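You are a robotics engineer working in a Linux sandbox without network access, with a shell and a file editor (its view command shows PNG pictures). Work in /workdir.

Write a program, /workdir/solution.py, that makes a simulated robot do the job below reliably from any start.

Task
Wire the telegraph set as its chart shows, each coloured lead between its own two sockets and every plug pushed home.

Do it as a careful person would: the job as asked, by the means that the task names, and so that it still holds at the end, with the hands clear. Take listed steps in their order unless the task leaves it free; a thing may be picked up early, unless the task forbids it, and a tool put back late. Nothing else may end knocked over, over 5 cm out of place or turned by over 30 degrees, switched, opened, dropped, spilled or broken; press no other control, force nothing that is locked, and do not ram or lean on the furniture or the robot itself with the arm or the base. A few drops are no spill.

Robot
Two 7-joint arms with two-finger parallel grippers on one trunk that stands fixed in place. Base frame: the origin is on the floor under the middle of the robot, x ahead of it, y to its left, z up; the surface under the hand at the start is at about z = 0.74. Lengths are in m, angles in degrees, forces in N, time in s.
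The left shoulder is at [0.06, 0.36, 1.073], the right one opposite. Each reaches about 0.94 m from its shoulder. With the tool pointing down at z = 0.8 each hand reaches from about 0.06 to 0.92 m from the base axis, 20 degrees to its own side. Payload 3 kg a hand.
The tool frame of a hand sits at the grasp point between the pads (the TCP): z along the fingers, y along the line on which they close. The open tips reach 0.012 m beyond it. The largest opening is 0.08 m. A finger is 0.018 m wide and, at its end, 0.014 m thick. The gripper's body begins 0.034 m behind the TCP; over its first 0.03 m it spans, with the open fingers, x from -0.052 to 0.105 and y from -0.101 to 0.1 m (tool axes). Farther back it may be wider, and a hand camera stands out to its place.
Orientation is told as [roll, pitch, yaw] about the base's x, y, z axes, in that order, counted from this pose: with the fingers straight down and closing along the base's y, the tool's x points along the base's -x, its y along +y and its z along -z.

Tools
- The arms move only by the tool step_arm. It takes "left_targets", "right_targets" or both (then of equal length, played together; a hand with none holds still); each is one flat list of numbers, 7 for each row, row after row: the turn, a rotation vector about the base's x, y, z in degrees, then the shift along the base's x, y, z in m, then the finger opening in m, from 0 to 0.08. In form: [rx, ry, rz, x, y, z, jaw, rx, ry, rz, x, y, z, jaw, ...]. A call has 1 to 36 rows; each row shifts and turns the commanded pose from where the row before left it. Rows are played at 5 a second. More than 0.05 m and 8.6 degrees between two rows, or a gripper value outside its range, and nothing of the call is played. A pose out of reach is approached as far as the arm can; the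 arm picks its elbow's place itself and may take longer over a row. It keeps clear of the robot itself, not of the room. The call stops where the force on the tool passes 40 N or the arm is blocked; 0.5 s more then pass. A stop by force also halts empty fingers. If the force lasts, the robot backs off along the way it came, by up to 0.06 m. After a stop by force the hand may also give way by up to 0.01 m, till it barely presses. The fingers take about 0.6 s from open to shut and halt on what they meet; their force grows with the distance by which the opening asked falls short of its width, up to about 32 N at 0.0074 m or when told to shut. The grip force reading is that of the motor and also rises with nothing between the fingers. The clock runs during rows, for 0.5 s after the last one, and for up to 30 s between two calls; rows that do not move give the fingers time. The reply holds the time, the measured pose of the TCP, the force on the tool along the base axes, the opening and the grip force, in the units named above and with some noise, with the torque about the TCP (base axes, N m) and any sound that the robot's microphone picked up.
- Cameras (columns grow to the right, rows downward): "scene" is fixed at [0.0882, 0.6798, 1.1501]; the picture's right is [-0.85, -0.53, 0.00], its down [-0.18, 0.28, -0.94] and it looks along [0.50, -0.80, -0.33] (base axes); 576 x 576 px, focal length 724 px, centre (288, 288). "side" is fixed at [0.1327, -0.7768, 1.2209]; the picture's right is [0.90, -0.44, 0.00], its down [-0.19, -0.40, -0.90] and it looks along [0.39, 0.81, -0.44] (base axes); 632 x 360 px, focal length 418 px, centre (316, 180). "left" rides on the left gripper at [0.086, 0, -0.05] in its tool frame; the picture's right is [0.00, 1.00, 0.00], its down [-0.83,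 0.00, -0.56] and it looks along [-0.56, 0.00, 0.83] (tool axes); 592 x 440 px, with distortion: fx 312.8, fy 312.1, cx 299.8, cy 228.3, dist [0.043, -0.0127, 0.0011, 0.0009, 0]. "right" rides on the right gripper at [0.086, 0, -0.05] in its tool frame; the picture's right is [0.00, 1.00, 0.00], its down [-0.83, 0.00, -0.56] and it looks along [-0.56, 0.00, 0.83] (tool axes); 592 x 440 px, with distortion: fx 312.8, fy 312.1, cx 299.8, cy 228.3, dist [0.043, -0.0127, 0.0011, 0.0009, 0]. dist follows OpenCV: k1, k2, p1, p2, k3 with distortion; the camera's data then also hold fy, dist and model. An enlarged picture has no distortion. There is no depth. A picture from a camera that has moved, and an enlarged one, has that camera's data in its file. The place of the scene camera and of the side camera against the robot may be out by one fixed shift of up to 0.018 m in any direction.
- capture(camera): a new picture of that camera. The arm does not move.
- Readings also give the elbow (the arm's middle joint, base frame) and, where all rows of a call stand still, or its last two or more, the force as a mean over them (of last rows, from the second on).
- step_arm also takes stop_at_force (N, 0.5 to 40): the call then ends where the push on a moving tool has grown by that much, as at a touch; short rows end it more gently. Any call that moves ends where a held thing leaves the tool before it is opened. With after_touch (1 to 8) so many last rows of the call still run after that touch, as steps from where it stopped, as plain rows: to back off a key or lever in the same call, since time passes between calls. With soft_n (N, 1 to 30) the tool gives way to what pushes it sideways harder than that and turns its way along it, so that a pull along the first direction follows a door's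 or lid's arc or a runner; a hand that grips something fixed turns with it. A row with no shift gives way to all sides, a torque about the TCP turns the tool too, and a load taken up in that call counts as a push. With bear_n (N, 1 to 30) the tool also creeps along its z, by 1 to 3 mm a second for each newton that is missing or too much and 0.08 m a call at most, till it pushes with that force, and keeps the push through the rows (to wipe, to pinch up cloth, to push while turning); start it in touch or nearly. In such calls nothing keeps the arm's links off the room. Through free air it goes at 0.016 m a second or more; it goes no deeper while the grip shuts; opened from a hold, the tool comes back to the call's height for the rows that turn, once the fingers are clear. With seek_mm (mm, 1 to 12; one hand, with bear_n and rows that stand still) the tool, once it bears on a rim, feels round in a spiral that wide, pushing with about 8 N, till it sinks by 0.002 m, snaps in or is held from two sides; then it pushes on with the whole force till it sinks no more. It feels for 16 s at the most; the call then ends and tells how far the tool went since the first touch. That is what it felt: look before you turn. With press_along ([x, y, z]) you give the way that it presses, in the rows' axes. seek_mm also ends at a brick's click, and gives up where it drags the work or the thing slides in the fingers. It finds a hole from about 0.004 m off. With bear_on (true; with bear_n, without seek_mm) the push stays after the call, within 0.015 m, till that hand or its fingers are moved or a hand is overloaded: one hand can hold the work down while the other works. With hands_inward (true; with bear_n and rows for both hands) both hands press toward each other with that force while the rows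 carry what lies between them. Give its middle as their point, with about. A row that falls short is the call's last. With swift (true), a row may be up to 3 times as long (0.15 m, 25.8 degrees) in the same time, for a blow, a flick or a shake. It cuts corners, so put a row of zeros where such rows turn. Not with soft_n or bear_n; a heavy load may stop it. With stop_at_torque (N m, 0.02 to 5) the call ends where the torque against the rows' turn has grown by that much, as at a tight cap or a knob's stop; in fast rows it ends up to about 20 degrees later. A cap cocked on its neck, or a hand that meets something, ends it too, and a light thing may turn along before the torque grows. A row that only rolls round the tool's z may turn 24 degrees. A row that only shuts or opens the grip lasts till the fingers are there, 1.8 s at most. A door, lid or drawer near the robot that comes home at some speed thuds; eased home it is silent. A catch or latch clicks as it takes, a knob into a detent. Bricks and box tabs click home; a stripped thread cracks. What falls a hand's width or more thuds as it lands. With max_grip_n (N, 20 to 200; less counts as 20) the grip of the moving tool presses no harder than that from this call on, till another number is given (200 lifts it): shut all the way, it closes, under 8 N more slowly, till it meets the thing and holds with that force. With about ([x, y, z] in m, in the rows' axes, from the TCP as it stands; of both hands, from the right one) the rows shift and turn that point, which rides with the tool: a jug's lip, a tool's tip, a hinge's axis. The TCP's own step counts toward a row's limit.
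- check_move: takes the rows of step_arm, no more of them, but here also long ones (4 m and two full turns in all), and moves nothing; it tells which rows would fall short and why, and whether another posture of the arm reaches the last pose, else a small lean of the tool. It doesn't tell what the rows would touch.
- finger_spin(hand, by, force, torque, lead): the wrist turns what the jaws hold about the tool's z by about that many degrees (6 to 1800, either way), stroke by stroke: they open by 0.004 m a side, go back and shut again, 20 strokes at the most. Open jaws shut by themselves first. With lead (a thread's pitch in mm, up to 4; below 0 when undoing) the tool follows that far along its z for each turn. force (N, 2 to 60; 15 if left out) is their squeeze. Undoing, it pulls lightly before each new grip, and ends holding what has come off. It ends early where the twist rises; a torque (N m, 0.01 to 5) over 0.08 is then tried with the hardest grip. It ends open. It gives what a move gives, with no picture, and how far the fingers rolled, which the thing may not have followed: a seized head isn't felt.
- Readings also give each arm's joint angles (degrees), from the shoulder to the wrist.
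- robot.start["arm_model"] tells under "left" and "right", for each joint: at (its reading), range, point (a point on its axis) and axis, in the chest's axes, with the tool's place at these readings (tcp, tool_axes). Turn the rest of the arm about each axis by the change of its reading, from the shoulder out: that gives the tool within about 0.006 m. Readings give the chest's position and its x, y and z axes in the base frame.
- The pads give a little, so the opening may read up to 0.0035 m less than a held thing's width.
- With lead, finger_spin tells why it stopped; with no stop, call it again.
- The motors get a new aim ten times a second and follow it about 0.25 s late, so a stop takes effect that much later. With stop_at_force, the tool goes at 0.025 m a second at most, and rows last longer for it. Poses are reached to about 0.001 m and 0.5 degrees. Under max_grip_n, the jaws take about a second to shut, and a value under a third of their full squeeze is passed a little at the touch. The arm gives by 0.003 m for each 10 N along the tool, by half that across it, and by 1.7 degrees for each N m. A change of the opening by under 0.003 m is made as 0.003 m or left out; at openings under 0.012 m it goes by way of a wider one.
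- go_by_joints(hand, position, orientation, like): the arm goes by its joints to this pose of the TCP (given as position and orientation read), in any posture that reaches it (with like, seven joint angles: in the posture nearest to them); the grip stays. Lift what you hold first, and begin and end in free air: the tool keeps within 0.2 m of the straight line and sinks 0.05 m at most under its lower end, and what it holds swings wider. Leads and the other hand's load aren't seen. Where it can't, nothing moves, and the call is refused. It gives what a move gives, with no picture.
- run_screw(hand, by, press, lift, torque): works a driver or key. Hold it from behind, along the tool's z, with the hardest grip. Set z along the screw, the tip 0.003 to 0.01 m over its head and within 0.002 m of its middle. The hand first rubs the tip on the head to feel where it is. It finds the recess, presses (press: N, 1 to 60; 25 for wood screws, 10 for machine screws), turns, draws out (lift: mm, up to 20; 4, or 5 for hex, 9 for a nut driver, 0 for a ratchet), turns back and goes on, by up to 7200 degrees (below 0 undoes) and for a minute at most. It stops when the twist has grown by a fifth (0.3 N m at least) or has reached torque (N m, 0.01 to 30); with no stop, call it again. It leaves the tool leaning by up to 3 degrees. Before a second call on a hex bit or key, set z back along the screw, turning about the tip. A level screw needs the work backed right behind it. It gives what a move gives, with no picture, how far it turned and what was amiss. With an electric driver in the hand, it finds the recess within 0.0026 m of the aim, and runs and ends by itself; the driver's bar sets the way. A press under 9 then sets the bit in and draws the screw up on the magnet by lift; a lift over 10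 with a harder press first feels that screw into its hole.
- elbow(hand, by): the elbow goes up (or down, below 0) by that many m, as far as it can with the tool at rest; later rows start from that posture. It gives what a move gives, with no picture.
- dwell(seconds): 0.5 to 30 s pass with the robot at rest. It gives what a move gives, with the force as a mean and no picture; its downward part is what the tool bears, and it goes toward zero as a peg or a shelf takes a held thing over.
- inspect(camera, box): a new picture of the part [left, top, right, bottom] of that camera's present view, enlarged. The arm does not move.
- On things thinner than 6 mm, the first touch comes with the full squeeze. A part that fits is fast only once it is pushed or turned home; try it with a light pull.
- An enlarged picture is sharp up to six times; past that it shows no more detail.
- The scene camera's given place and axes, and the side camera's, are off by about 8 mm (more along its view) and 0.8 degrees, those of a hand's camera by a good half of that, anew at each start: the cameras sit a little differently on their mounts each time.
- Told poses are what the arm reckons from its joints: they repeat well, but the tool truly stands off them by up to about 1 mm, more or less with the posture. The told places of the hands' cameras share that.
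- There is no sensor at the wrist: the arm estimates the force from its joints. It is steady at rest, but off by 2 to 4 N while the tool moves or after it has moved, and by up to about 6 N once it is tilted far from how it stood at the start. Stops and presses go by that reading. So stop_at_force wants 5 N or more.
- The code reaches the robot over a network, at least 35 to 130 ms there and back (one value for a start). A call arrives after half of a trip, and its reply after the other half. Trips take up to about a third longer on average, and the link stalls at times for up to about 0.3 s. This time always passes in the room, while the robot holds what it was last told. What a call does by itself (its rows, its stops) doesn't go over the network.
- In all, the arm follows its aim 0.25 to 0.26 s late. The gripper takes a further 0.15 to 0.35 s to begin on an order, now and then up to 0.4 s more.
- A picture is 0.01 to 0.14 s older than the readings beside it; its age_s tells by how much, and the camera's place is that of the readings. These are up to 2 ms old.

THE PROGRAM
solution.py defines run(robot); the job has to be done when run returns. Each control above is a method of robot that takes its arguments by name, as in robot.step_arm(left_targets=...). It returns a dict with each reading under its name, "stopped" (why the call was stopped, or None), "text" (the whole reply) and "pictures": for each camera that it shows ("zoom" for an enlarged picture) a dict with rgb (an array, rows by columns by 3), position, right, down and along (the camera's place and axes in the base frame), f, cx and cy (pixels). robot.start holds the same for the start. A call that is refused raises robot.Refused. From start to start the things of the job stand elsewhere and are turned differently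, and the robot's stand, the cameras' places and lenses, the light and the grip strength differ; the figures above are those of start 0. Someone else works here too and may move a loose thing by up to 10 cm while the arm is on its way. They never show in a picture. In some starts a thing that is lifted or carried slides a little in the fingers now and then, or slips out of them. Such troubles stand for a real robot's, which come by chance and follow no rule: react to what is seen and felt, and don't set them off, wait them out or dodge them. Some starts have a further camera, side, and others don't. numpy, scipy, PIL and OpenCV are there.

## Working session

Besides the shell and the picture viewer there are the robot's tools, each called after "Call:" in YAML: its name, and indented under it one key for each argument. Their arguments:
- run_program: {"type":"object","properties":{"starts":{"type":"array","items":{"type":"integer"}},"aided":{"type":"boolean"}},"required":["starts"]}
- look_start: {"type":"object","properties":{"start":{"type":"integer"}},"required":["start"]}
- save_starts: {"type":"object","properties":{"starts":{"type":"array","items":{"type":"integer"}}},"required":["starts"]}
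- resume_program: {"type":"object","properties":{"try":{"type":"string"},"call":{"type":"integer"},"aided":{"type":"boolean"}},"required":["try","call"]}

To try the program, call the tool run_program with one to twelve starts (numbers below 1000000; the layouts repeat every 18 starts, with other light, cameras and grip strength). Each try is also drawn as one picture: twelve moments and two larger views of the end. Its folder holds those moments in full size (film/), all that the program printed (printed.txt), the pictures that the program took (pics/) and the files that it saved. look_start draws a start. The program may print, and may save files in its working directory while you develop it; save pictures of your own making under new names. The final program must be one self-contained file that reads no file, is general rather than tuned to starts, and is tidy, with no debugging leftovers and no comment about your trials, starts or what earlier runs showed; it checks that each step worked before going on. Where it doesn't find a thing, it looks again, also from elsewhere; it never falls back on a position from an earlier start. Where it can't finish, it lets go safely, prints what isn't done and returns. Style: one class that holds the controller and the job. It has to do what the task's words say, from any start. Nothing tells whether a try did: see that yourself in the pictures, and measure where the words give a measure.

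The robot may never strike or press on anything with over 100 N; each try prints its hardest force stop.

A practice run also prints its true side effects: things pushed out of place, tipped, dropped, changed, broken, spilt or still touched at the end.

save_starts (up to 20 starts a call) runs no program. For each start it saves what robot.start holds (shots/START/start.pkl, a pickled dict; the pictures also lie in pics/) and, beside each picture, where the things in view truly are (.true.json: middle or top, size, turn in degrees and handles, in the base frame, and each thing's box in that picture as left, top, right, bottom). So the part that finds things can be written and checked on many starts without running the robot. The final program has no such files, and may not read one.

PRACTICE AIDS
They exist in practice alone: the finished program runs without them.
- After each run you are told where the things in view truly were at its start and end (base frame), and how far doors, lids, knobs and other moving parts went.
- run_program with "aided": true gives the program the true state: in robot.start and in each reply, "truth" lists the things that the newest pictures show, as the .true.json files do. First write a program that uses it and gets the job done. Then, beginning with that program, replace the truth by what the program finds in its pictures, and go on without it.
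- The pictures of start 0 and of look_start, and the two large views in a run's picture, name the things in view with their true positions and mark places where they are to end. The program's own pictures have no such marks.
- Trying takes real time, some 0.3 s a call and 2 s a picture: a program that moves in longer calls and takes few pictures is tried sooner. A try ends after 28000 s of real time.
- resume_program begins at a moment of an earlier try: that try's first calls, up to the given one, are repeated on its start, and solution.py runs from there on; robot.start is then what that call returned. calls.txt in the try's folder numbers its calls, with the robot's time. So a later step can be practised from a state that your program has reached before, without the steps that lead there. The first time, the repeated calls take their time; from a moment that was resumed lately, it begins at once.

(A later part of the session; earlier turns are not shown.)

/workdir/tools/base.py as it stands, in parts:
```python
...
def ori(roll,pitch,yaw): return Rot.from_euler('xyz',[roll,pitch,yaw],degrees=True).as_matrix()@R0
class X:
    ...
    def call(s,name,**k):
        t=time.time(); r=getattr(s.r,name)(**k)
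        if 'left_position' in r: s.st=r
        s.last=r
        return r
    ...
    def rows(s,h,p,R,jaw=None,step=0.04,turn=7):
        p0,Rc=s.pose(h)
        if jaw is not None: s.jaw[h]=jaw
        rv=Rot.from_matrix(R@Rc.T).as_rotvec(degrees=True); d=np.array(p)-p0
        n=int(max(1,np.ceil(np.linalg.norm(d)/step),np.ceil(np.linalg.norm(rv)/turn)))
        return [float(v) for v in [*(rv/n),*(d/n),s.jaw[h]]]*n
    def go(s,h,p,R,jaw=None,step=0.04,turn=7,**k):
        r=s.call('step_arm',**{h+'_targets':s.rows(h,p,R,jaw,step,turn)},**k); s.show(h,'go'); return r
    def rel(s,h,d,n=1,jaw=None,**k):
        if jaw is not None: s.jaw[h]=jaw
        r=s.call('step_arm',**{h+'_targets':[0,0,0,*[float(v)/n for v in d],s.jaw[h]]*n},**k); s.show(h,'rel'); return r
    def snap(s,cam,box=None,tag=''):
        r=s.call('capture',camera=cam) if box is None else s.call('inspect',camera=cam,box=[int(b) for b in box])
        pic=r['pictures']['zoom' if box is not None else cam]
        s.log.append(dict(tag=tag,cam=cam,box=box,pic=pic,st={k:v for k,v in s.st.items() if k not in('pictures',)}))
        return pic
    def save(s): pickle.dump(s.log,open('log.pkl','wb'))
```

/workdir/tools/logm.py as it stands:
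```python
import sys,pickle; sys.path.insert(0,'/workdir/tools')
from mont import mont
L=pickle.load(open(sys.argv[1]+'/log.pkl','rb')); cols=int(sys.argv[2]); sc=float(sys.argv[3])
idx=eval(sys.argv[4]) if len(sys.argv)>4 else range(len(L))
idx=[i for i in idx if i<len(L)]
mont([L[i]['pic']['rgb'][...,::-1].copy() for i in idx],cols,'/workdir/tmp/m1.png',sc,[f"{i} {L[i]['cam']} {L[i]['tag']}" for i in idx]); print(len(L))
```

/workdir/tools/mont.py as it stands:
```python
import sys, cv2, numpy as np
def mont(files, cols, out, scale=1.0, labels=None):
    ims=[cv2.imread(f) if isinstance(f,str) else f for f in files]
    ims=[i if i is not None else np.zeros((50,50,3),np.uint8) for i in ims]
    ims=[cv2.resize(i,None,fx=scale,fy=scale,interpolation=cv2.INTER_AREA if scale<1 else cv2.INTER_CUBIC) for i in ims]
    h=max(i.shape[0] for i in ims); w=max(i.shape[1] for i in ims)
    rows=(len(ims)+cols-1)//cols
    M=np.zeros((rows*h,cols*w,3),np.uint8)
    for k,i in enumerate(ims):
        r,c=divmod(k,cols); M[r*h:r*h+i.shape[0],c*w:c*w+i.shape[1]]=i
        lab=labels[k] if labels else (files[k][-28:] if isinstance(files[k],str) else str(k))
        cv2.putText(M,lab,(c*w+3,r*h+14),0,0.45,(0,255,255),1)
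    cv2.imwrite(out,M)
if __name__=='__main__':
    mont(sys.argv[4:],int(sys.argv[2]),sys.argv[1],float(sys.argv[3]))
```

Call:
run_program:
  starts: [0]
  aided: true

```text
start 0: the program ran to its end; ended at 24 s after 29 calls; force stops 0; side effects: tg green a is still touched; picture: runs/004_start0/film.png
truly, at the start (base frame, m): red lead middle [0.432, -0.025, 0.743]; red plug middle [0.473, 0.209, 0.747], turned -9.0 degrees; red plug middle [0.392, -0.259, 0.747], turned 170.0 degrees; yellow lead middle [0.352, -0.131, 0.743]; yellow plug middle [0.338, 0.106, 0.747], turned 4.0 degrees; yellow plug middle [0.37, -0.369, 0.747], turned -176.0 degrees; blue lead middle [0.469, -0.145, 0.743]; blue plug middle [0.434, 0.085, 0.75], turned 22.0 degrees; blue plug middle [0.465, -0.382, 0.747], turned -179.0 degrees; green lead middle [0.419, 0.045, 0.743]; green plug middle [0.458, 0.278, 0.747], turned -3.0 degrees; green plug middle [0.334, -0.174, 0.747], turned 147.0 degrees; lens tube middle [0.555, 0.415, 0.8], turned -90.0 degrees; telegraph set middle [0.616, -0.11, 0.813], turned -83.0 degrees; black eyepiece middle [0.5, 0.415, 0.77], turned -90.0 degrees; wiring chart middle [0.838, -0.109, 0.873], turned -94.0 degrees
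truly, at the end (base frame, m): red lead middle [0.434, -0.025, 0.743]; red plug middle [0.472, 0.21, 0.747], turned -9.0 degrees; red plug middle [0.391, -0.259, 0.747], turned 170.0 degrees; yellow lead middle [0.352, -0.131, 0.743]; yellow plug middle [0.338, 0.106, 0.747], turned 4.0 degrees; yellow plug middle [0.37, -0.369, 0.747], turned -176.0 degrees; blue lead middle [0.47, -0.149, 0.743]; blue plug middle [0.396, 0.05, 0.751], turned 54.0 degrees; blue plug middle [0.466, -0.383, 0.747], turned -179.0 degrees; green lead middle [0.407, -0.013, 0.75]; green plug middle [0.496, 0.101, 0.774], turned -83.0 degrees; green plug middle [0.324, -0.201, 0.747], turned 138.0 degrees; telegraph set middle [0.616, -0.11, 0.813], turned -83.0 degrees; knurled nut middle [0.355, 0.37, 0.747], turned -90.0 degrees; black eyepiece middle [0.5, 0.415, 0.77], turned -90.0 degrees; optics block middle [0.5, 0.415, 0.757], turned -90.0 degrees
5.8, -43.5, 146.6, 47.7, 18.0, 73.7] stop None pics []
rel t 11.2 left [0.4579, 0.2714, 0.7545] [-0.1, -12.2, 87.0] F [-2.1, -2.4, -0.1] T [0.09, -0.46, 0.28] jaw 0.0354 0.1 q [72.4, 35.9, -43.3, 146.5, 47.8, 17.9, 73.6] stop None pics []
rel t 11.9 left [0.458, 0.2713, 0.7539] [-0.1, -12.2, 87.0] F [-2.2, 0.0, -0.8] T [-0.11, -0.41, 0.17] jaw 0.0354 0.1 q [72.2, 36.0, -43.1, 146.4, 47.9, 17.9, 73.5] stop None pics []
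go t 12.7 left [0.4575, 0.2713, 0.7556] [-0.1, -12.2, 87.0] F [-2.9, -1.3, -0.9] T [0.07, -0.48, 0.04] jaw 0.0354 0.0 q [72.6, 35.7, -43.5, 146.6, 47.7, 17.9, 73.7] stop None pics []
rel t 14.1 left [0.4574, 0.2712, 0.7557] [0.3, -11.9, 86.9] F [-3.0, -2.7, -0.9] T [0.18, -0.51, 0.1] jaw 0.0129 32.0 q [72.4, 35.6, -43.5, 146.5, 47.5, 18.5, 73.5] stop None pics []
ning: 0.08
right_finger_force: 0.0
right_joint angles: [2.5, -2.0, 0.8, 115.3, 0.1, 66.6, 3.3]
right_elbow: [0.1311, -0.3559, 1.3921]
left joints allow a turn about the tool's z of: [360.0, -60.0]
chest position: [0.0001, 0.0001, 1.073]
chest axes: [[1.0, 0.0, 0.0], [0.0, 1.0, 0.0], [0.0, 0.0, 1.0]]
rel t 15.3 left [0.4573, 0.2706, 0.8058] [0.3, -11.9, 86.9] F [-1.0, -0.2, -2.2] T [0.01, -0.31, 0.02] jaw 0.0129 32.1 q [85.1, 29.7, -58.7, 150.0, 37.9, 24.0, 79.7] stop None pics []
go t 18.4 left [0.4489, 0.0953, 0.8019] [-0.5, -12.2, 7.4] F [-0.9, -1.8, -1.6] T [0.24, -0.36, 0.17] jaw 0.0129 31.7 q [72.2, 22.9, -30.3, 146.8, 21.1, 5.6, 31.1] stop None pics []
go t 19.4 left [0.4885, 0.1005, 0.783] [0.1, -11.7, 6.8] F [-3.6, -0.4, -0.1] T [-0.07, -0.57, 0.06] jaw 0.0129 32.1 q [63.6, 28.6, -25.1, 139.8, 24.8, 6.8, 24.3] stop None pics []
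go t 20.2 left [0.4893, 0.0998, 0.7829] [0.2, -11.8, 6.8] F [-2.2, 0.0, 0.9] T [-0.14, -0.36, 0.07] jaw 0.0129 32.1 q [63.8, 28.7, -25.3, 139.7, 24.8, 6.9, 24.5] stop None pics []
[0.48879456 0.09974248 0.7827    ]
go t 22.6 right [0.4502, -0.2494, 0.9494] [0.1, -10.1, 60.1] F [1.0, 0.8, -1.0] T [0.0, 0.22, -0.14] jaw 0.08 0.0 q [15.9, -15.5, -1.2, 158.0, 13.4, 31.1, -56.5] stop None pics []
go t 24.4 right [0.4898, -0.0802, 0.8297] [0.0, -19.8, 79.8] F [-1.2, -1.8, -0.4] T [0.24, 0.07, -0.15] jaw 0.08 0.2 q [25.1, 18.7, 9.9, 138.4, 50.5, 14.2, -93.9] stop None pics []
[{'name': 'green plug', 'centre': [0.497, 0.101, 0.774], 'size': [0.014, 0.014, 0.05], 'yaw': -83.0, 'tilt': 90, 'foot_top_z': [0.766, 0.782]}, {'name': 'green plug', 'centre': [0.324, -0.201, 0.747], 'size': [0.014, 0.014, 0.05], 'yaw': 138.0, 'tilt': 89, 'foot_top_z': [0.738, 0.757]}]
```

```bash
cd /workdir; head -12 runs/004_start0/printed.txt;  python3 tools/logm.py runs/004_start0 3 1
```

```text
go t 4.7 left [0.4569, 0.2719, 0.8553] [-0.3, -12.0, 87.2] F [-2.8, -3.0, -0.4] T [0.12, -0.41, 0.32] jaw 0.0354 0.1 q [102.5, 27.7, -78.2, 152.0, 32.5, 30.4, 82.5] stop None pics []
go t 5.7 left [0.4578, 0.2704, 0.7853] [0.4, -12.0, 86.9] F [-5.8, -2.4, 0.9] T [0.1, -0.71, -0.05] jaw 0.0354 0.0 q [80.0, 32.4, -52.4, 148.5, 42.3, 22.1, 77.0] stop None pics []
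go t 6.5 left [0.4579, 0.2715, 0.7595] [-0.1, -12.2, 87.1] F [-1.4, 0.0, 0.4] T [-0.1, -0.45, 0.16] jaw 0.0354 0.1 q [73.6, 35.3, -44.6, 146.9, 47.0, 18.4, 74.2] stop None pics []
rel t 7.4 left [0.4577, 0.2713, 0.7597] [-0.1, -12.2, 87.0] F [-1.2, -0.1, 0.3] T [-0.11, -0.43, 0.18] jaw 0.0354 0.0 q [73.6, 35.3, -44.6, 146.9, 47.0, 18.5, 74.2] stop None pics []
rel t 8.2 left [0.4579, 0.2714, 0.7585] [-0.1, -12.2, 87.0] F [-1.1, -2.1, -1.4] T [0.12, -0.37, 0.19] jaw 0.0354 0.0 q [73.3, 35.4, -44.4, 146.8, 47.2, 18.3, 74.1] stop None pics []
rel t 8.9 left [0.4577, 0.2713, 0.7574] [-0.1, -12.2, 87.0] F [-0.5, -1.0, -0.5] T [-0.05, -0.28, 0.19] jaw 0.0354 0.0 q [73.1, 35.5, -44.1, 146.7, 47.3, 18.2, 73.9] stop None pics []
rel t 9.7 left [0.4578, 0.2714, 0.7565] [-0.1, -12.2, 87.0] F [-0.8, -1.6, 0.0] T [0.01, -0.32, 0.25] jaw 0.0354 0.1 q [72.9, 35.6, -43.8, 146.6, 47.5, 18.1, 73.8] stop None pics []
rel t 10.4 left [0.4578, 0.2712, 0.7555] [-0.1, -12.2, 87.0] F [-1.0, -1.9, -0.3] T [0.08, -0.32, 0.3] jaw 0.0354 0.0 q [72.6, 35.8, -43.5, 146.6, 47.7, 18.0, 73.7] stop None pics []
rel t 11.2 left [0.4579, 0.2714, 0.7545] [-0.1, -12.2, 87.0] F [-2.1, -2.4, -0.1] T [0.09, -0.46, 0.28] jaw 0.0354 0.1 q [72.4, 35.9, -43.3, 146.5, 47.8, 17.9, 73.6] stop None pics []
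rel t 11.9 left [0.458, 0.2713, 0.7539] [-0.1, -12.2, 87.0] F [-2.2, 0.0, -0.8] T [-0.11, -0.41, 0.17] jaw 0.0354 0.1 q [72.2, 36.0, -43.1, 146.4, 47.9, 17.9, 73.5] stop None pics []
go t 12.7 left [0.4575, 0.2713, 0.7556] [-0.1, -12.2, 87.0] F [-2.9, -1.3, -0.9] T [0.07, -0.48, 0.04] jaw 0.0354 0.0 q [72.6, 35.7, -43.5, 146.6, 47.7, 17.9, 73.7] stop None pics []
rel t 14.1 left [0.4574, 0.2712, 0.7557] [0.3, -11.9, 86.9] F [-3.0, -2.7, -0.9] T [0.18, -0.51, 0.1] jaw 0.0129 32.0 q [72.4, 35.6, -43.5, 146.5, 47.5, 18.5, 73.5] stop None pics []
11
```

View /workdir/tmp/m1.png

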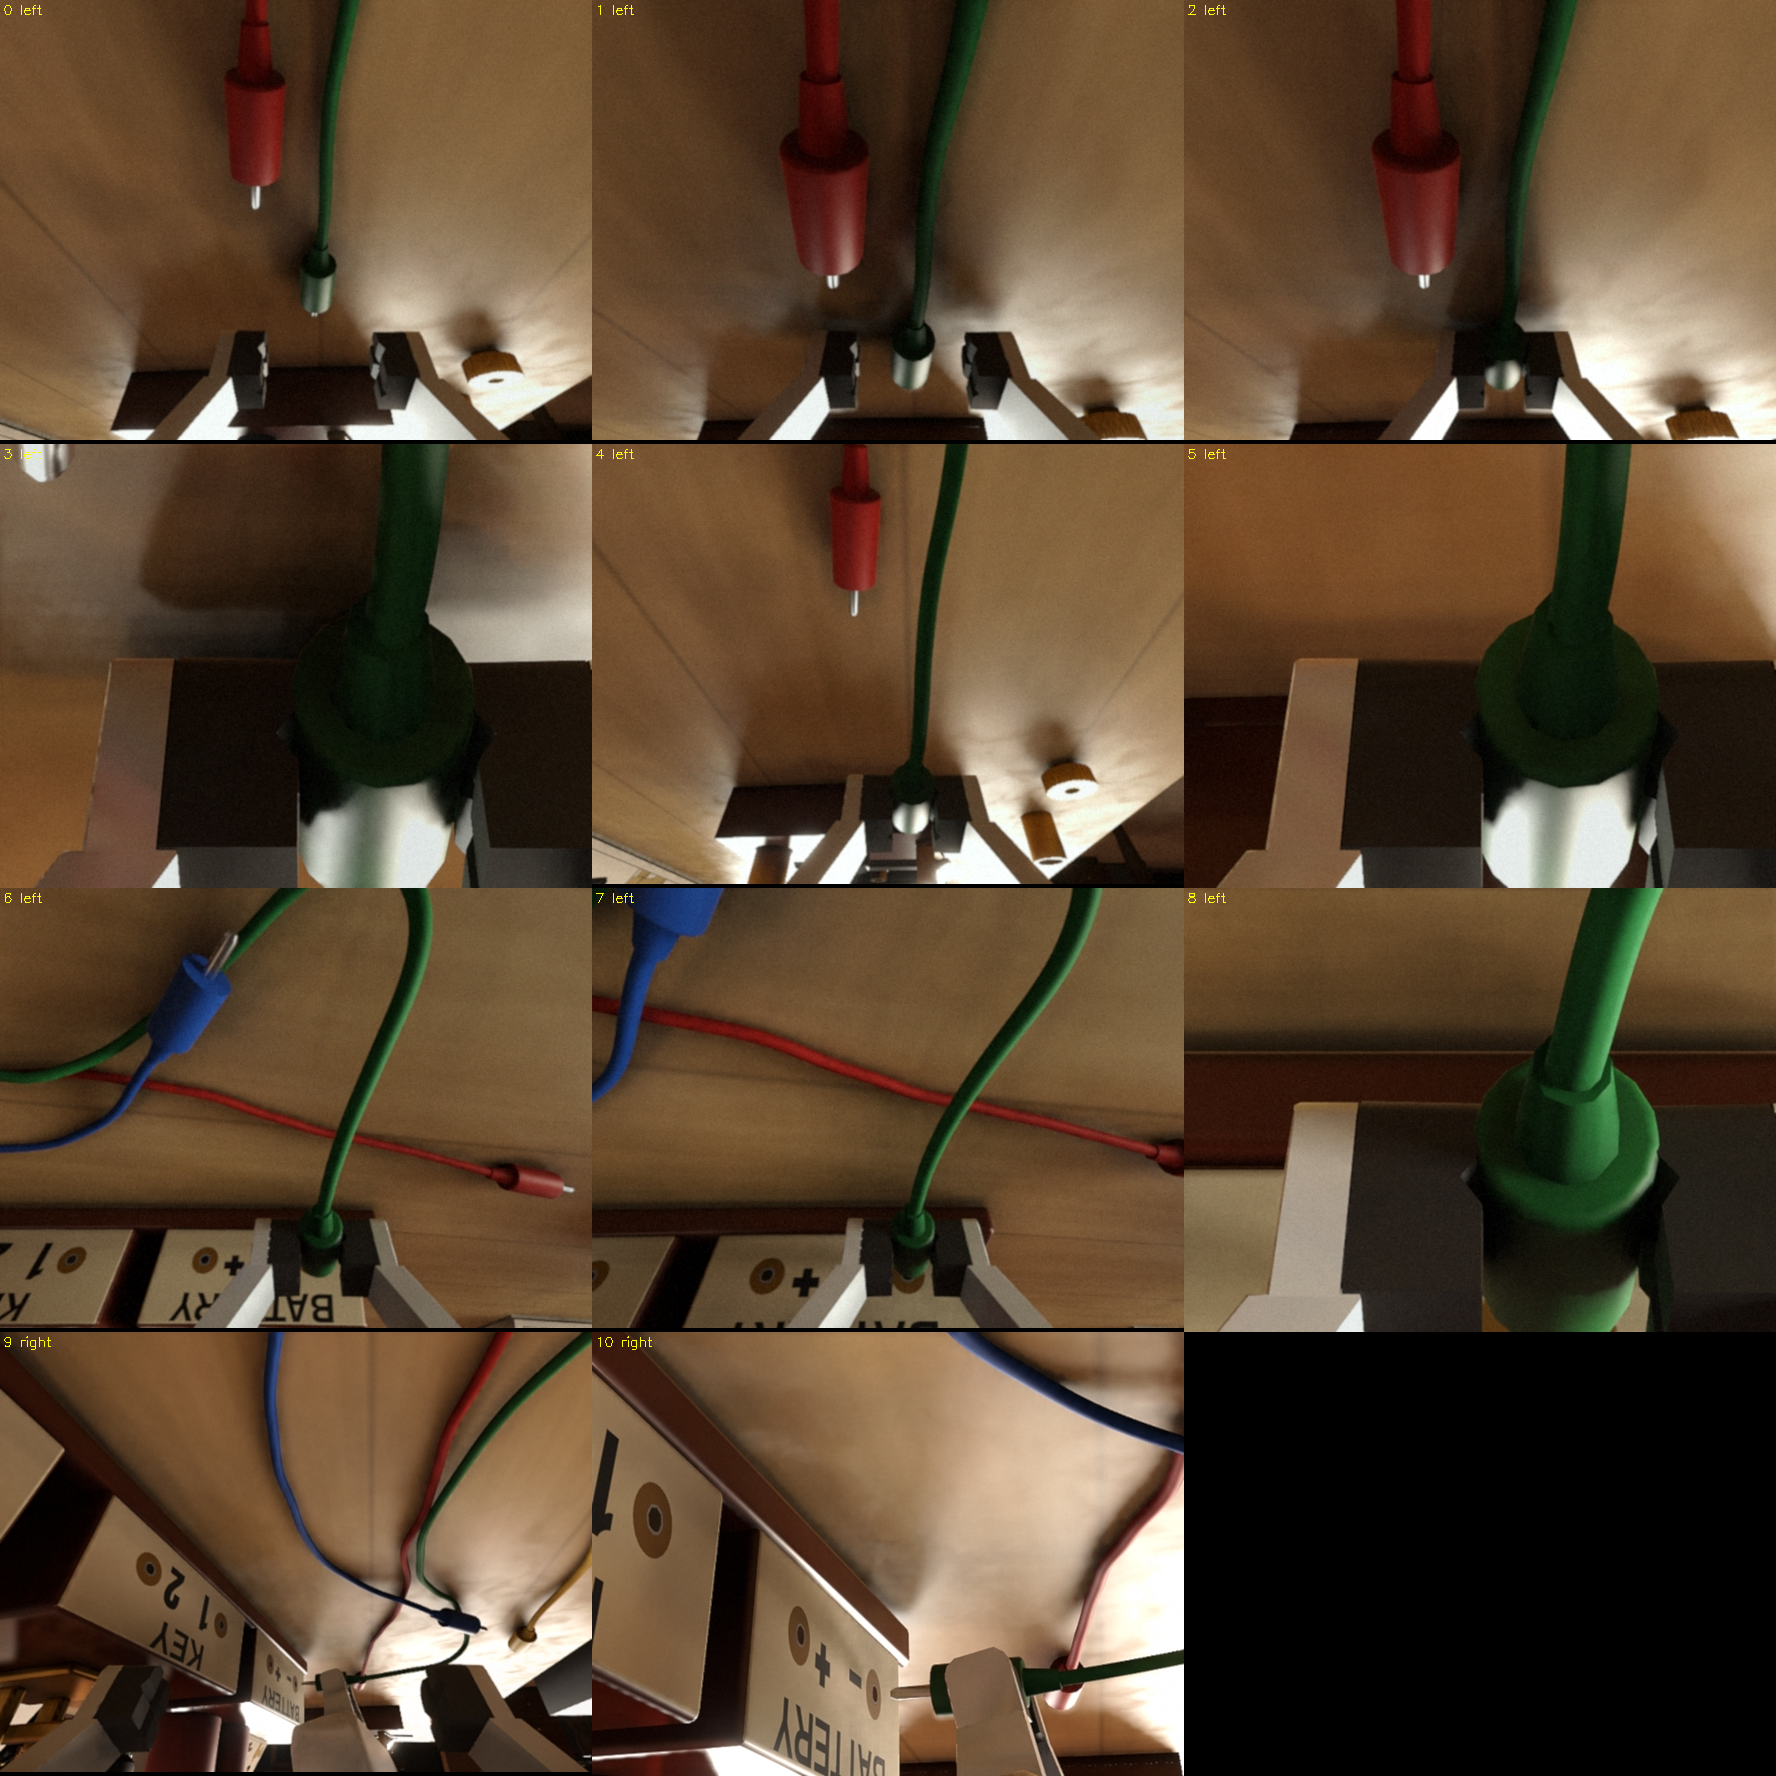

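```bash
cd /workdir; tail -4 runs/004_start0/calls.txt; cat > tools/e4.py <<'E'
def run(robot):
    x=X(robot); h='left'; x.jaw[h]=0
    x.show=lambda h,tag='':print(tag,x.st['time'],np.round((np.array(x.st[h+'_position'])-S[0])@np.array([n,t,[0,0,1]]).T*1000,1),x.st[h+'_orientation'],'F',x.st[h+'_ft_force'],'T',x.st[h+'_torque'],x.st[h+'_opening'],x.st['stopped'],[l for l in x.last['text'].split('\n') if not l.startswith(('left','right','chest','time'))])
    a=np.radians(7.05); o=np.array([0.554,-0.1179,0.774]); n=np.array([np.cos(a),np.sin(a),0]); t=np.array([np.sin(a),-np.cos(a),0])
    S=[o+t*((k//2-1.5)*.13+(k%2-.5)*.058) for k in range(8)]
    def tr():
        x.snap('right',[230,270,370,375]); print([(q['centre'],q['yaw'],q['tilt']) for q in x.last['truth'] if q['name'] in('green plug','telegraph set')])
    for i in range(20):
        x.rel(h,n*0.0015,1)
        if i in(3,7,11,15,19): tr()
        if x.st['stopped']: break
    x.rel(h,[0,0,0],2,jaw=0.03); tr()
    x.snap('left'); x.snap('left',[230,300,370,405])
    x.save()
E
cat tools/base.py tools/e4.py > solution.py
```

```text
26 22.6 s step_arm
27 24.4 s step_arm
28 24.4 s capture
29 24.5 s inspect
```

Call:
resume_program:
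  try: "004_start0"
  call: 27
  aided: true

```text
start 0: the program ran to its end; ended at 42 s after 29 calls; force stops 0; side effects: none; picture: runs/005_start0/film.png
truly, at the start (base frame, m): red lead middle [0.432, -0.025, 0.743]; red plug middle [0.473, 0.209, 0.747], turned -9.0 degrees; red plug middle [0.392, -0.259, 0.747], turned 170.0 degrees; yellow lead middle [0.352, -0.131, 0.743]; yellow plug middle [0.338, 0.106, 0.747], turned 4.0 degrees; yellow plug middle [0.37, -0.369, 0.747], turned -176.0 degrees; blue lead middle [0.469, -0.145, 0.743]; blue plug middle [0.434, 0.085, 0.75], turned 22.0 degrees; blue plug middle [0.465, -0.382, 0.747], turned -179.0 degrees; green lead middle [0.419, 0.045, 0.743]; green plug middle [0.458, 0.278, 0.747], turned -3.0 degrees; green plug middle [0.334, -0.174, 0.747], turned 147.0 degrees; lens tube middle [0.555, 0.415, 0.8], turned -90.0 degrees; telegraph set middle [0.616, -0.11, 0.813], turned -83.0 degrees; black eyepiece middle [0.5, 0.415, 0.77], turned -90.0 degrees; wiring chart middle [0.838, -0.109, 0.873], turned -94.0 degrees
truly, at the end (base frame, m): red lead middle [0.434, -0.025, 0.743]; red plug middle [0.472, 0.21, 0.747], turned -9.0 degrees; red plug middle [0.391, -0.259, 0.747], turned 170.0 degrees; yellow lead middle [0.352, -0.131, 0.743]; yellow plug middle [0.338, 0.106, 0.747], turned 4.0 degrees; yellow plug middle [0.37, -0.369, 0.747], turned -176.0 degrees; blue lead middle [0.47, -0.149, 0.743]; blue plug middle [0.396, 0.05, 0.751], turned 54.0 degrees; blue plug middle [0.466, -0.383, 0.747], turned -179.0 degrees; green lead middle [0.411, -0.014, 0.749]; green plug middle [0.515, 0.103, 0.774], turned -83.0 degrees; green plug middle [0.325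, -0.203, 0.747], turned 136.0 degrees; telegraph set middle [0.616, -0.11, 0.813], turned -83.0 degrees; knurled nut middle [0.355, 0.37, 0.747], turned -90.0 degrees; black eyepiece middle [0.5, 0.415, 0.77], turned -90.0 degrees; optics block middle [0.5, 0.415, 0.757], turned -90.0 degrees
-1.7] T [-0.06, -0.36, 0.21] 0.0129 None []
[([0.502, 0.101, 0.774], -83.0, 90), ([0.325, -0.201, 0.747], 138.0, 89), ([0.616, -0.11, 0.813], -83.0, 0)]
rel 28.2 [-30.6   0.2   8.6] [0.1, -11.8, 6.8] F [-2.0, -1.7, -2.5] T [0.05, -0.36, 0.23] 0.0129 None []
rel 28.9 [-29.5   0.6   8.4] [0.2, -11.7, 6.8] F [-4.5, -0.7, -1.5] T [-0.01, -0.38, 0.26] 0.0129 None []
rel 29.7 [-28.2   0.3   8.4] [0.2, -11.7, 6.8] F [-6.3, -1.2, -0.6] T [0.03, -0.38, 0.17] 0.0129 None []
rel 30.5 [-26.8   0.4   8.3] [0.2, -11.7, 6.8] F [-7.8, -2.0, -0.9] T [0.06, -0.45, 0.16] 0.0129 None []
[([0.507, 0.102, 0.774], -83.0, 90), ([0.325, -0.202, 0.747], 137.0, 89), ([0.616, -0.11, 0.813], -83.0, 0)]
rel 31.3 [-25.5   0.2   8.5] [0.2, -11.7, 6.8] F [-7.0, -1.5, -1.6] T [0.0, -0.46, 0.17] 0.0129 None []
rel 32.0 [-24.7   0.4   8.5] [0.2, -11.6, 6.8] F [-9.8, -0.6, 0.1] T [-0.07, -0.47, 0.16] 0.0129 None []
rel 32.8 [-24.1   0.2   8.3] [0.2, -11.6, 6.7] F [-11.4, -2.2, 0.2] T [0.02, -0.51, 0.15] 0.0129 None []
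rel 33.5 [-23.    0.3   8.4] [0.2, -11.8, 6.6] F [-12.6, -3.3, 0.3] T [0.1, -0.49, 0.19] 0.0129 None []
[([0.511, 0.102, 0.774], -83.0, 90), ([0.325, -0.202, 0.747], 136.0, 89), ([0.616, -0.11, 0.813], -83.0, 0)]
rel 34.3 [-22.7   0.3   8.4] [0.2, -11.8, 6.7] F [-17.0, -1.1, 1.7] T [0.01, -0.41, 0.23] 0.0129 None []
rel 35.1 [-21.4   0.3   8.4] [0.2, -11.8, 6.6] F [-14.8, -1.2, 1.1] T [-0.04, -0.23, 0.16] 0.0129 None []
rel 35.8 [-19.2   0.1   8.4] [0.2, -11.8, 6.6] F [-14.3, -2.4, 1.3] T [0.02, -0.27, 0.19] 0.0129 None ['heard: snap']
rel 36.6 [-18.4   0.4   8.3] [0.2, -11.8, 6.6] F [-17.7, -2.8, 2.4] T [-0.02, -0.35, 0.19] 0.0129 None []
[([0.515, 0.103, 0.774], -83.0, 90), ([0.325, -0.203, 0.747], 136.0, 89), ([0.616, -0.11, 0.813], -83.0, 0)]
rel 37.4 [-18.3   0.4   8.4] [0.3, -11.6, 6.6] F [-23.2, -1.6, 3.9] T [-0.02, -0.32, 0.21] 0.0129 None []
rel 38.2 [-18.3   0.4   8.4] [0.3, -11.5, 6.5] F [-25.3, -2.8, 3.9] T [-0.02, -0.28, 0.23] 0.0129 None []
rel 38.9 [-18.2   0.4   8.4] [0.4, -11.4, 6.5] F [-28.9, -2.0, 5.0] T [-0.01, -0.23, 0.29] 0.0129 None []
rel 39.7 [-16.9  -0.1   8.2] [0.3, -11.3, 6.5] F [-31.0, -2.5, 5.1] T [-0.08, -0.29, 0.28] 0.0129 None []
[([0.515, 0.103, 0.774], -83.0, 90), ([0.325, -0.203, 0.747], 136.0, 89), ([0.616, -0.11, 0.813], -83.0, 0)]
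rel 41.5 [-17.   -0.1   8.2] [0.3, -11.3, 6.5] F [-5.0, -2.1, 0.0] T [-0.06, -0.52, 0.2] 0.0299 None []
[([0.515, 0.103, 0.774], -83.0, 90), ([0.325, -0.203, 0.747], 136.0, 89), ([0.616, -0.11, 0.813], -83.0, 0)]
```

```bash
cd /workdir; python3 tools/logm.py runs/005_start0 4 0.8; cat > tools/e5.py <<'E'
def run(robot):
    x=X(robot); h='left'; x.jaw[h]=0
    a=np.radians(7.05); o=np.array([0.554,-0.1179,0.774]); n=np.array([np.cos(a),np.sin(a),0]); t=np.array([np.sin(a),-np.cos(a),0]); Z=np.array([0,0,1.])
    S=[o+t*((k//2-1.5)*.13+(k%2-.5)*.058) for k in range(8)]
    def show(h,tag=''):
        if tag=='go': return
        print(tag,x.st['time'],np.round((np.array(x.st[h+'_position'])-S[0])@np.array([n,t,[0,0,1]]).T*1000,1),'F',x.st[h+'_ft_force'],x.st['stopped'],[l for l in x.last['text'].split('\n') if not l.startswith(('left','right','chest','time'))])
    x.show=show
    def tr():
        x.snap('right',[230,270,370,375]); print([(q['centre'],q['yaw'],q['tilt']) for q in x.last['truth'] if q['name'] in('green plug','telegraph set')])
    R=ori(0,-12,7.05)
    for du,dz in [(3,0),(2,0),(1.5,0),(1,0),(-3,0),(-2,0),(-1.5,0),(-1,0),(0,3),(0,2),(0,1.5),(0,1),(0,-3),(0,-2),(0,-1.5),(0,-1)]:
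        p=S[0]-n*0.036+t*du/1000+Z*(8.5+dz)/1000
        x.go(h,p,R); x.go(h,p,R); print('---',du,dz); show(h,'pre')
        x.rel(h,n*0.010,8,stop_at_force=8)
        x.rel(h,-n*0.009,2)
    tr()
    p=S[0]-n*0.036+t*2.5/1000+Z*(8.5+2)/1000
    x.go(h,p,R); x.go(h,p,R)
    x.rel(h,[0,0,0],2,bear_n=25,seek_mm=5,press_along=list(n)); tr()
    x.save()
E
cat tools/base.py tools/e5.py > solution.py
```

```text
8
```

View /workdir/tmp/m1.png

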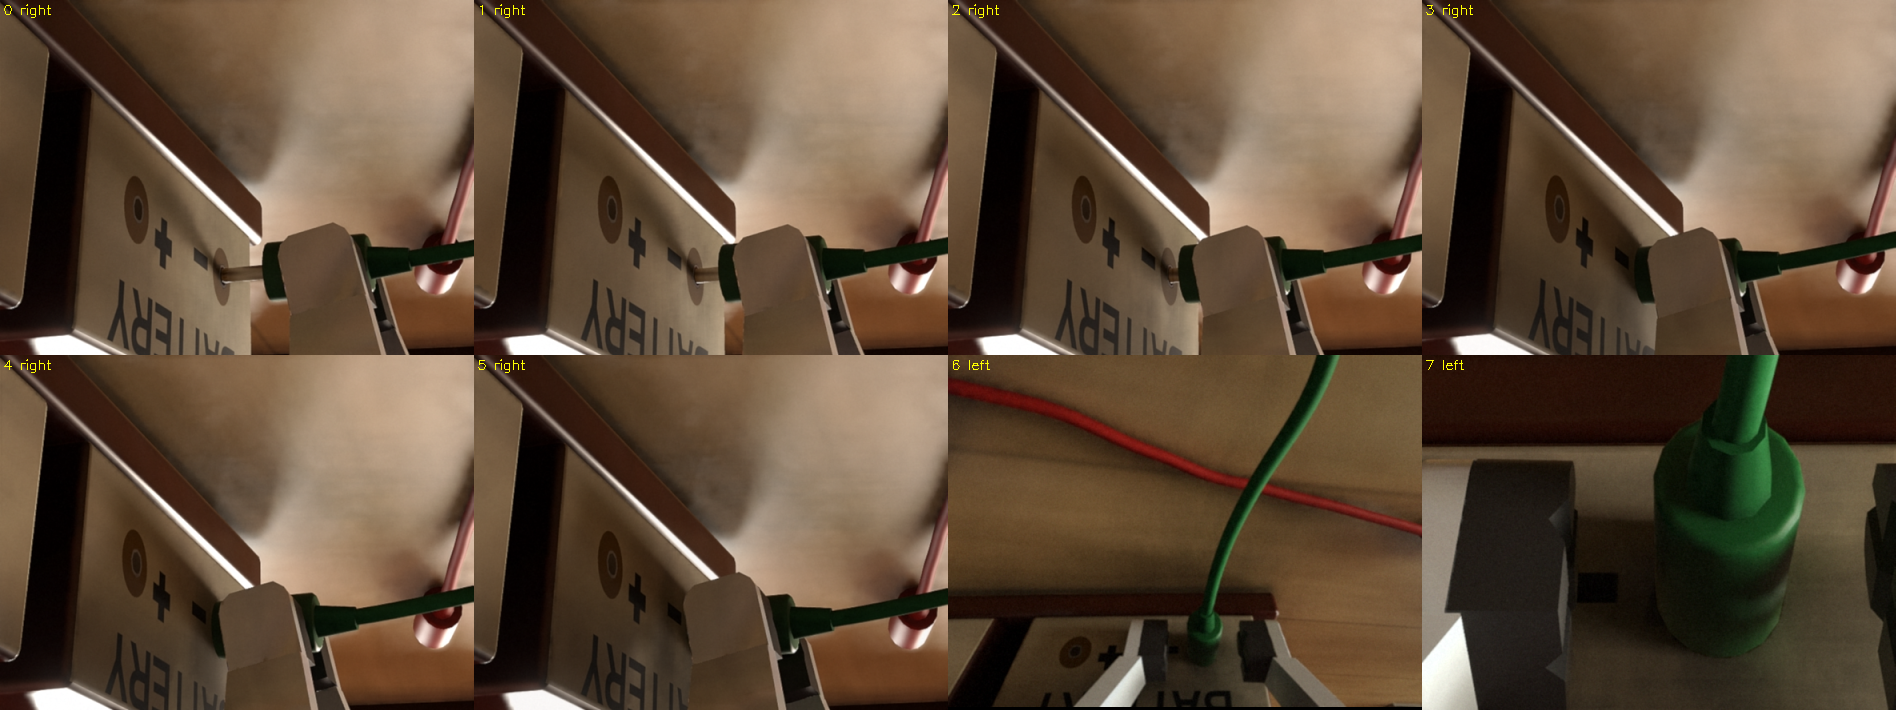

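Call:
resume_program:
  try: "004_start0"
  call: 27
  aided: true

```text
start 0: the program ran to its end; ended at 102 s after 69 calls; force stops 0; side effects: tg green a is still touched; picture: runs/006_start0/film.png
truly, at the start (base frame, m): red lead middle [0.432, -0.025, 0.743]; red plug middle [0.473, 0.209, 0.747], turned -9.0 degrees; red plug middle [0.392, -0.259, 0.747], turned 170.0 degrees; yellow lead middle [0.352, -0.131, 0.743]; yellow plug middle [0.338, 0.106, 0.747], turned 4.0 degrees; yellow plug middle [0.37, -0.369, 0.747], turned -176.0 degrees; blue lead middle [0.469, -0.145, 0.743]; blue plug middle [0.434, 0.085, 0.75], turned 22.0 degrees; blue plug middle [0.465, -0.382, 0.747], turned -179.0 degrees; green lead middle [0.419, 0.045, 0.743]; green plug middle [0.458, 0.278, 0.747], turned -3.0 degrees; green plug middle [0.334, -0.174, 0.747], turned 147.0 degrees; lens tube middle [0.555, 0.415, 0.8], turned -90.0 degrees; telegraph set middle [0.616, -0.11, 0.813], turned -83.0 degrees; black eyepiece middle [0.5, 0.415, 0.77], turned -90.0 degrees; wiring chart middle [0.838, -0.109, 0.873], turned -94.0 degrees
truly, at the end (base frame, m): red lead middle [0.434, -0.025, 0.743]; red plug middle [0.472, 0.21, 0.747], turned -9.0 degrees; red plug middle [0.391, -0.259, 0.747], turned 170.0 degrees; yellow lead middle [0.352, -0.131, 0.743]; yellow plug middle [0.338, 0.106, 0.747], turned 4.0 degrees; yellow plug middle [0.37, -0.369, 0.747], turned -176.0 degrees; blue lead middle [0.469, -0.149, 0.743]; blue plug middle [0.387, 0.047, 0.751], turned 56.0 degrees; blue plug middle [0.466, -0.383, 0.747], turned -179.0 degrees; green lead middle [0.41, -0.017, 0.749]; green plug middle [0.515, 0.103, 0.774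], turned -83.0 degrees; green plug middle [0.325, -0.204, 0.747], turned 134.0 degrees; telegraph set middle [0.616, -0.11, 0.813], turned -83.0 degrees; knurled nut middle [0.355, 0.37, 0.747], turned -90.0 degrees; black eyepiece middle [0.5, 0.415, 0.77], turned -90.0 degrees; optics block middle [0.5, 0.415, 0.757], turned -90.0 degrees
, -0.5] stopped in row 7 (left hand): the force on the tool changed by as much as was asked; the commanded pose now lies on the row's line, as far along as the tool got ["stopped in row 7 (left hand): the force on the tool changed by as much as was asked; the commanded pose now lies on the row's line, as far along as the tool got"]
rel 83.5 [-41.3  -0.1   5. ] F [0.1, -1.0, -0.7] None []
--- 0 -2
pre 85.0 [-35.7  -0.3   6.5] F [-2.9, -1.2, 1.3] None []
rel 87.1 [-32.3  -0.1   6.9] F [-2.9, -1.5, -0.9] stopped in row 7 (left hand): the force on the tool changed by as much as was asked; the commanded pose now lies on the row's line, as far along as the tool got ["stopped in row 7 (left hand): the force on the tool changed by as much as was asked; the commanded pose now lies on the row's line, as far along as the tool got"]
rel 88.0 [-41.2  -0.2   7. ] F [-3.2, -2.2, -1.4] None []
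--- 0 -1.5
pre 89.5 [-35.1   0.1   6.4] F [-2.8, -2.6, -0.5] None []
rel 91.5 [-32.1  -0.3   6.4] F [-3.3, -2.1, -1.4] stopped in row 7 (left hand): the force on the tool changed by as much as was asked; the commanded pose now lies on the row's line, as far along as the tool got ["stopped in row 7 (left hand): the force on the tool changed by as much as was asked; the commanded pose now lies on the row's line, as far along as the tool got"]
rel 92.4 [-40.4   0.2   6.2] F [-0.4, -2.9, -1.2] None []
--- 0 -1
pre 93.9 [-35.7   0.3   7.4] F [-3.2, -0.7, -0.8] None []
rel 96.0 [-31.5  -0.1   8.2] F [-4.9, -1.0, 0.6] stopped in row 7 (left hand): the force on the tool changed by as much as was asked; the commanded pose now lies on the row's line, as far along as the tool got ["stopped in row 7 (left hand): the force on the tool changed by as much as was asked; the commanded pose now lies on the row's line, as far along as the tool got"]
rel 96.9 [-40.5   0.2   7.6] F [-3.0, -2.4, -1.5] None []
[([0.494, 0.1, 0.773], -83.0, 89), ([0.325, -0.203, 0.747], 134.0, 89), ([0.616, -0.11, 0.813], -83.0, 0)]
rel 102.4 [-18.    0.2   9.3] F [-2.3, -3.1, -0.6] stopped in row 2 (left hand): it sank and bears again, or is held from two sides; the commanded pose is now the measured one ['the left tool went since the first touch: [0.0138, 0.0038, -0.001]', 'heard: snap', 'stopped in row 2 (left hand): it sank and bears again, or is held from two sides; the commanded pose is now the measured one']
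[([0.515, 0.103, 0.774], -83.0, 89), ([0.325, -0.204, 0.747], 134.0, 89), ([0.616, -0.11, 0.813], -83.0, 0)]
```

```bash
cd /workdir; cut -c1-75 runs/006_start0/printed.txt | awk '/---/{printf "\n%s ",$0;next} {sub(/stop.*/,"STOP");printf "%s | ",$0}' | cut -c1-150
```

```text
--- 3 0 pre 25.9 [-36.    3.1   8.1] F [-2.4, -2.2, -3.7] None [] | rel 27.7 [-32.4   2.3   7.8] F [-4.4, -2.4, -0.4] STOP | rel 28.6 [-41.3   2.5   8
--- 2 0 pre 30.2 [-36.4   2.    8. ] F [-2.6, -2.7, -0.8] None [] | rel 32.3 [-28.5   0.6   8.2] F [-8.3, -1.5, 1.4] None [] | rel 33.3 [-35.5   1.2  
--- 1.5 0 pre 34.8 [-36.2   1.8   8.5] F [-0.4, -2.3, 0.8] None [] | rel 36.8 [-31.2   1.1   8. ] F [-4.1, -1.9, -0.1] STOP | rel 37.7 [-40.4   2.4   
--- 1 0 pre 39.2 [-36.1   0.5   7.8] F [-2.7, -1.0, -0.2] None [] | rel 41.4 [-28.    0.8   7.8] F [-6.9, -2.5, 1.3] None [] | rel 42.3 [-35.    0.1  
--- -3 0 pre 43.8 [-36.7  -3.4   9. ] F [-1.4, -3.6, 0.9] None [] | rel 45.7 [-32.3  -3.    8.7] F [-2.5, -2.2, 0.3] STOP | rel 46.7 [-40.9  -3.3   8.
--- -2 0 pre 48.2 [-36.4  -1.3   8. ] F [-2.1, -1.3, 0.7] None [] | rel 50.1 [-31.5  -0.6   8.4] F [-1.5, -4.3, -2.2] STOP | rel 51.1 [-39.7  -1.6   8
--- -1.5 0 pre 52.6 [-35.9  -1.7   8.6] F [-2.6, -3.2, -0.5] None [] | rel 54.9 [-28.6  -0.4   8.3] F [-2.3, -4.9, -1.6] STOP | rel 55.9 [-38.7  -1.8 
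--- -1 0 pre 57.4 [-36.1  -0.5   9.3] F [-2.9, -0.9, 0.1] None [] | rel 59.5 [-29.5  -0.5   8.9] F [-0.1, -3.9, -1.7] STOP | rel 60.4 [-38.9  -1.1   9
--- 0 3 pre 61.9 [-36.1  -0.2  11.3] F [-3.0, -4.0, -1.2] None [] | rel 64.1 [-30.7  -0.4  10.3] F [-1.2, -2.3, 1.1] STOP | rel 65.1 [-39.5  -0.3  11.
--- 0 2 pre 66.6 [-35.5  -0.1  11.2] F [-0.7, -3.3, -0.6] None [] | rel 68.8 [-28.   -0.1   9.7] F [-6.0, -5.4, 0.0] None [] | rel 69.7 [-34.8  -0.9  
--- 0 1.5 pre 71.2 [-36.2   0.4   9.5] F [-1.2, -0.1, -1.2] None [] | rel 73.5 [-28.1   0.1   9.6] F [-3.9, -2.1, -0.6] STOP | rel 74.5 [-37.    0.2  
--- 0 1 pre 76.0 [-35.2  -0.1   9.5] F [-2.9, -2.0, -0.3] None [] | rel 78.2 [-27.9   0.1   9.4] F [-8.4, -0.6, -0.9] None [] | rel 79.1 [-35.   -0.6 
--- 0 -3 pre 80.6 [-35.8   0.1   5.4] F [-2.6, -4.1, 0.7] None [] | rel 82.6 [-32.2  -0.1   5.3] F [-2.7, -2.8, -0.5] STOP | rel 83.5 [-41.3  -0.1   5
--- 0 -2 pre 85.0 [-35.7  -0.3   6.5] F [-2.9, -1.2, 1.3] None [] | rel 87.1 [-32.3  -0.1   6.9] F [-2.9, -1.5, -0.9] STOP | rel 88.0 [-41.2  -0.2   7
--- 0 -1.5 pre 89.5 [-35.1   0.1   6.4] F [-2.8, -2.6, -0.5] None [] | rel 91.5 [-32.1  -0.3   6.4] F [-3.3, -2.1, -1.4] STOP | rel 92.4 [-40.4   0.2 
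--- 0 -1 pre 93.9 [-35.7   0.3   7.4] F [-3.2, -0.7, -0.8] None [] | rel 96.0 [-31.5  -0.1   8.2] F [-4.9, -1.0, 0.6] STOP | rel 96.9 [-40.5   0.2   7
```

```bash
cd /workdir; cat > tools/e6.py <<'E'
def both(x,pl,Rl,pr,Rr):
    a=x.rows('left',pl,Rl); b=x.rows('right',pr,Rr); n=max(len(a),len(b))//7
    def sp(r):
        r=np.array(r).reshape(-1,7); return [float(v) for v in [*(r[:,:6].sum(0)/n),r[0,6]]]*n
    x.call('step_arm',left_targets=sp(a),right_targets=sp(b)); x.show('left'); x.show('right')
def run(robot):
    x=X(robot)
    both(x,[0.43,0.17,0.98],ori(0,-10,0),[0.43,-0.17,0.98],ori(0,-10,0)); x.snap('left',tag='set'); x.snap('right',tag='set')
    both(x,[0.53,0.2,1.02],ori(0,20,0),[0.53,-0.2,1.02],ori(0,20,0)); x.snap('left',tag='top'); x.snap('right',tag='top')
    both(x,[0.55,0.05,1.1],ori(0,-28,0),[0.45,-0.35,1.02],ori(0,0,0)); x.snap('left',tag='chart')
    x.save()
E
cat tools/base.py tools/e6.py > solution.py
```

```text
(no output)
```

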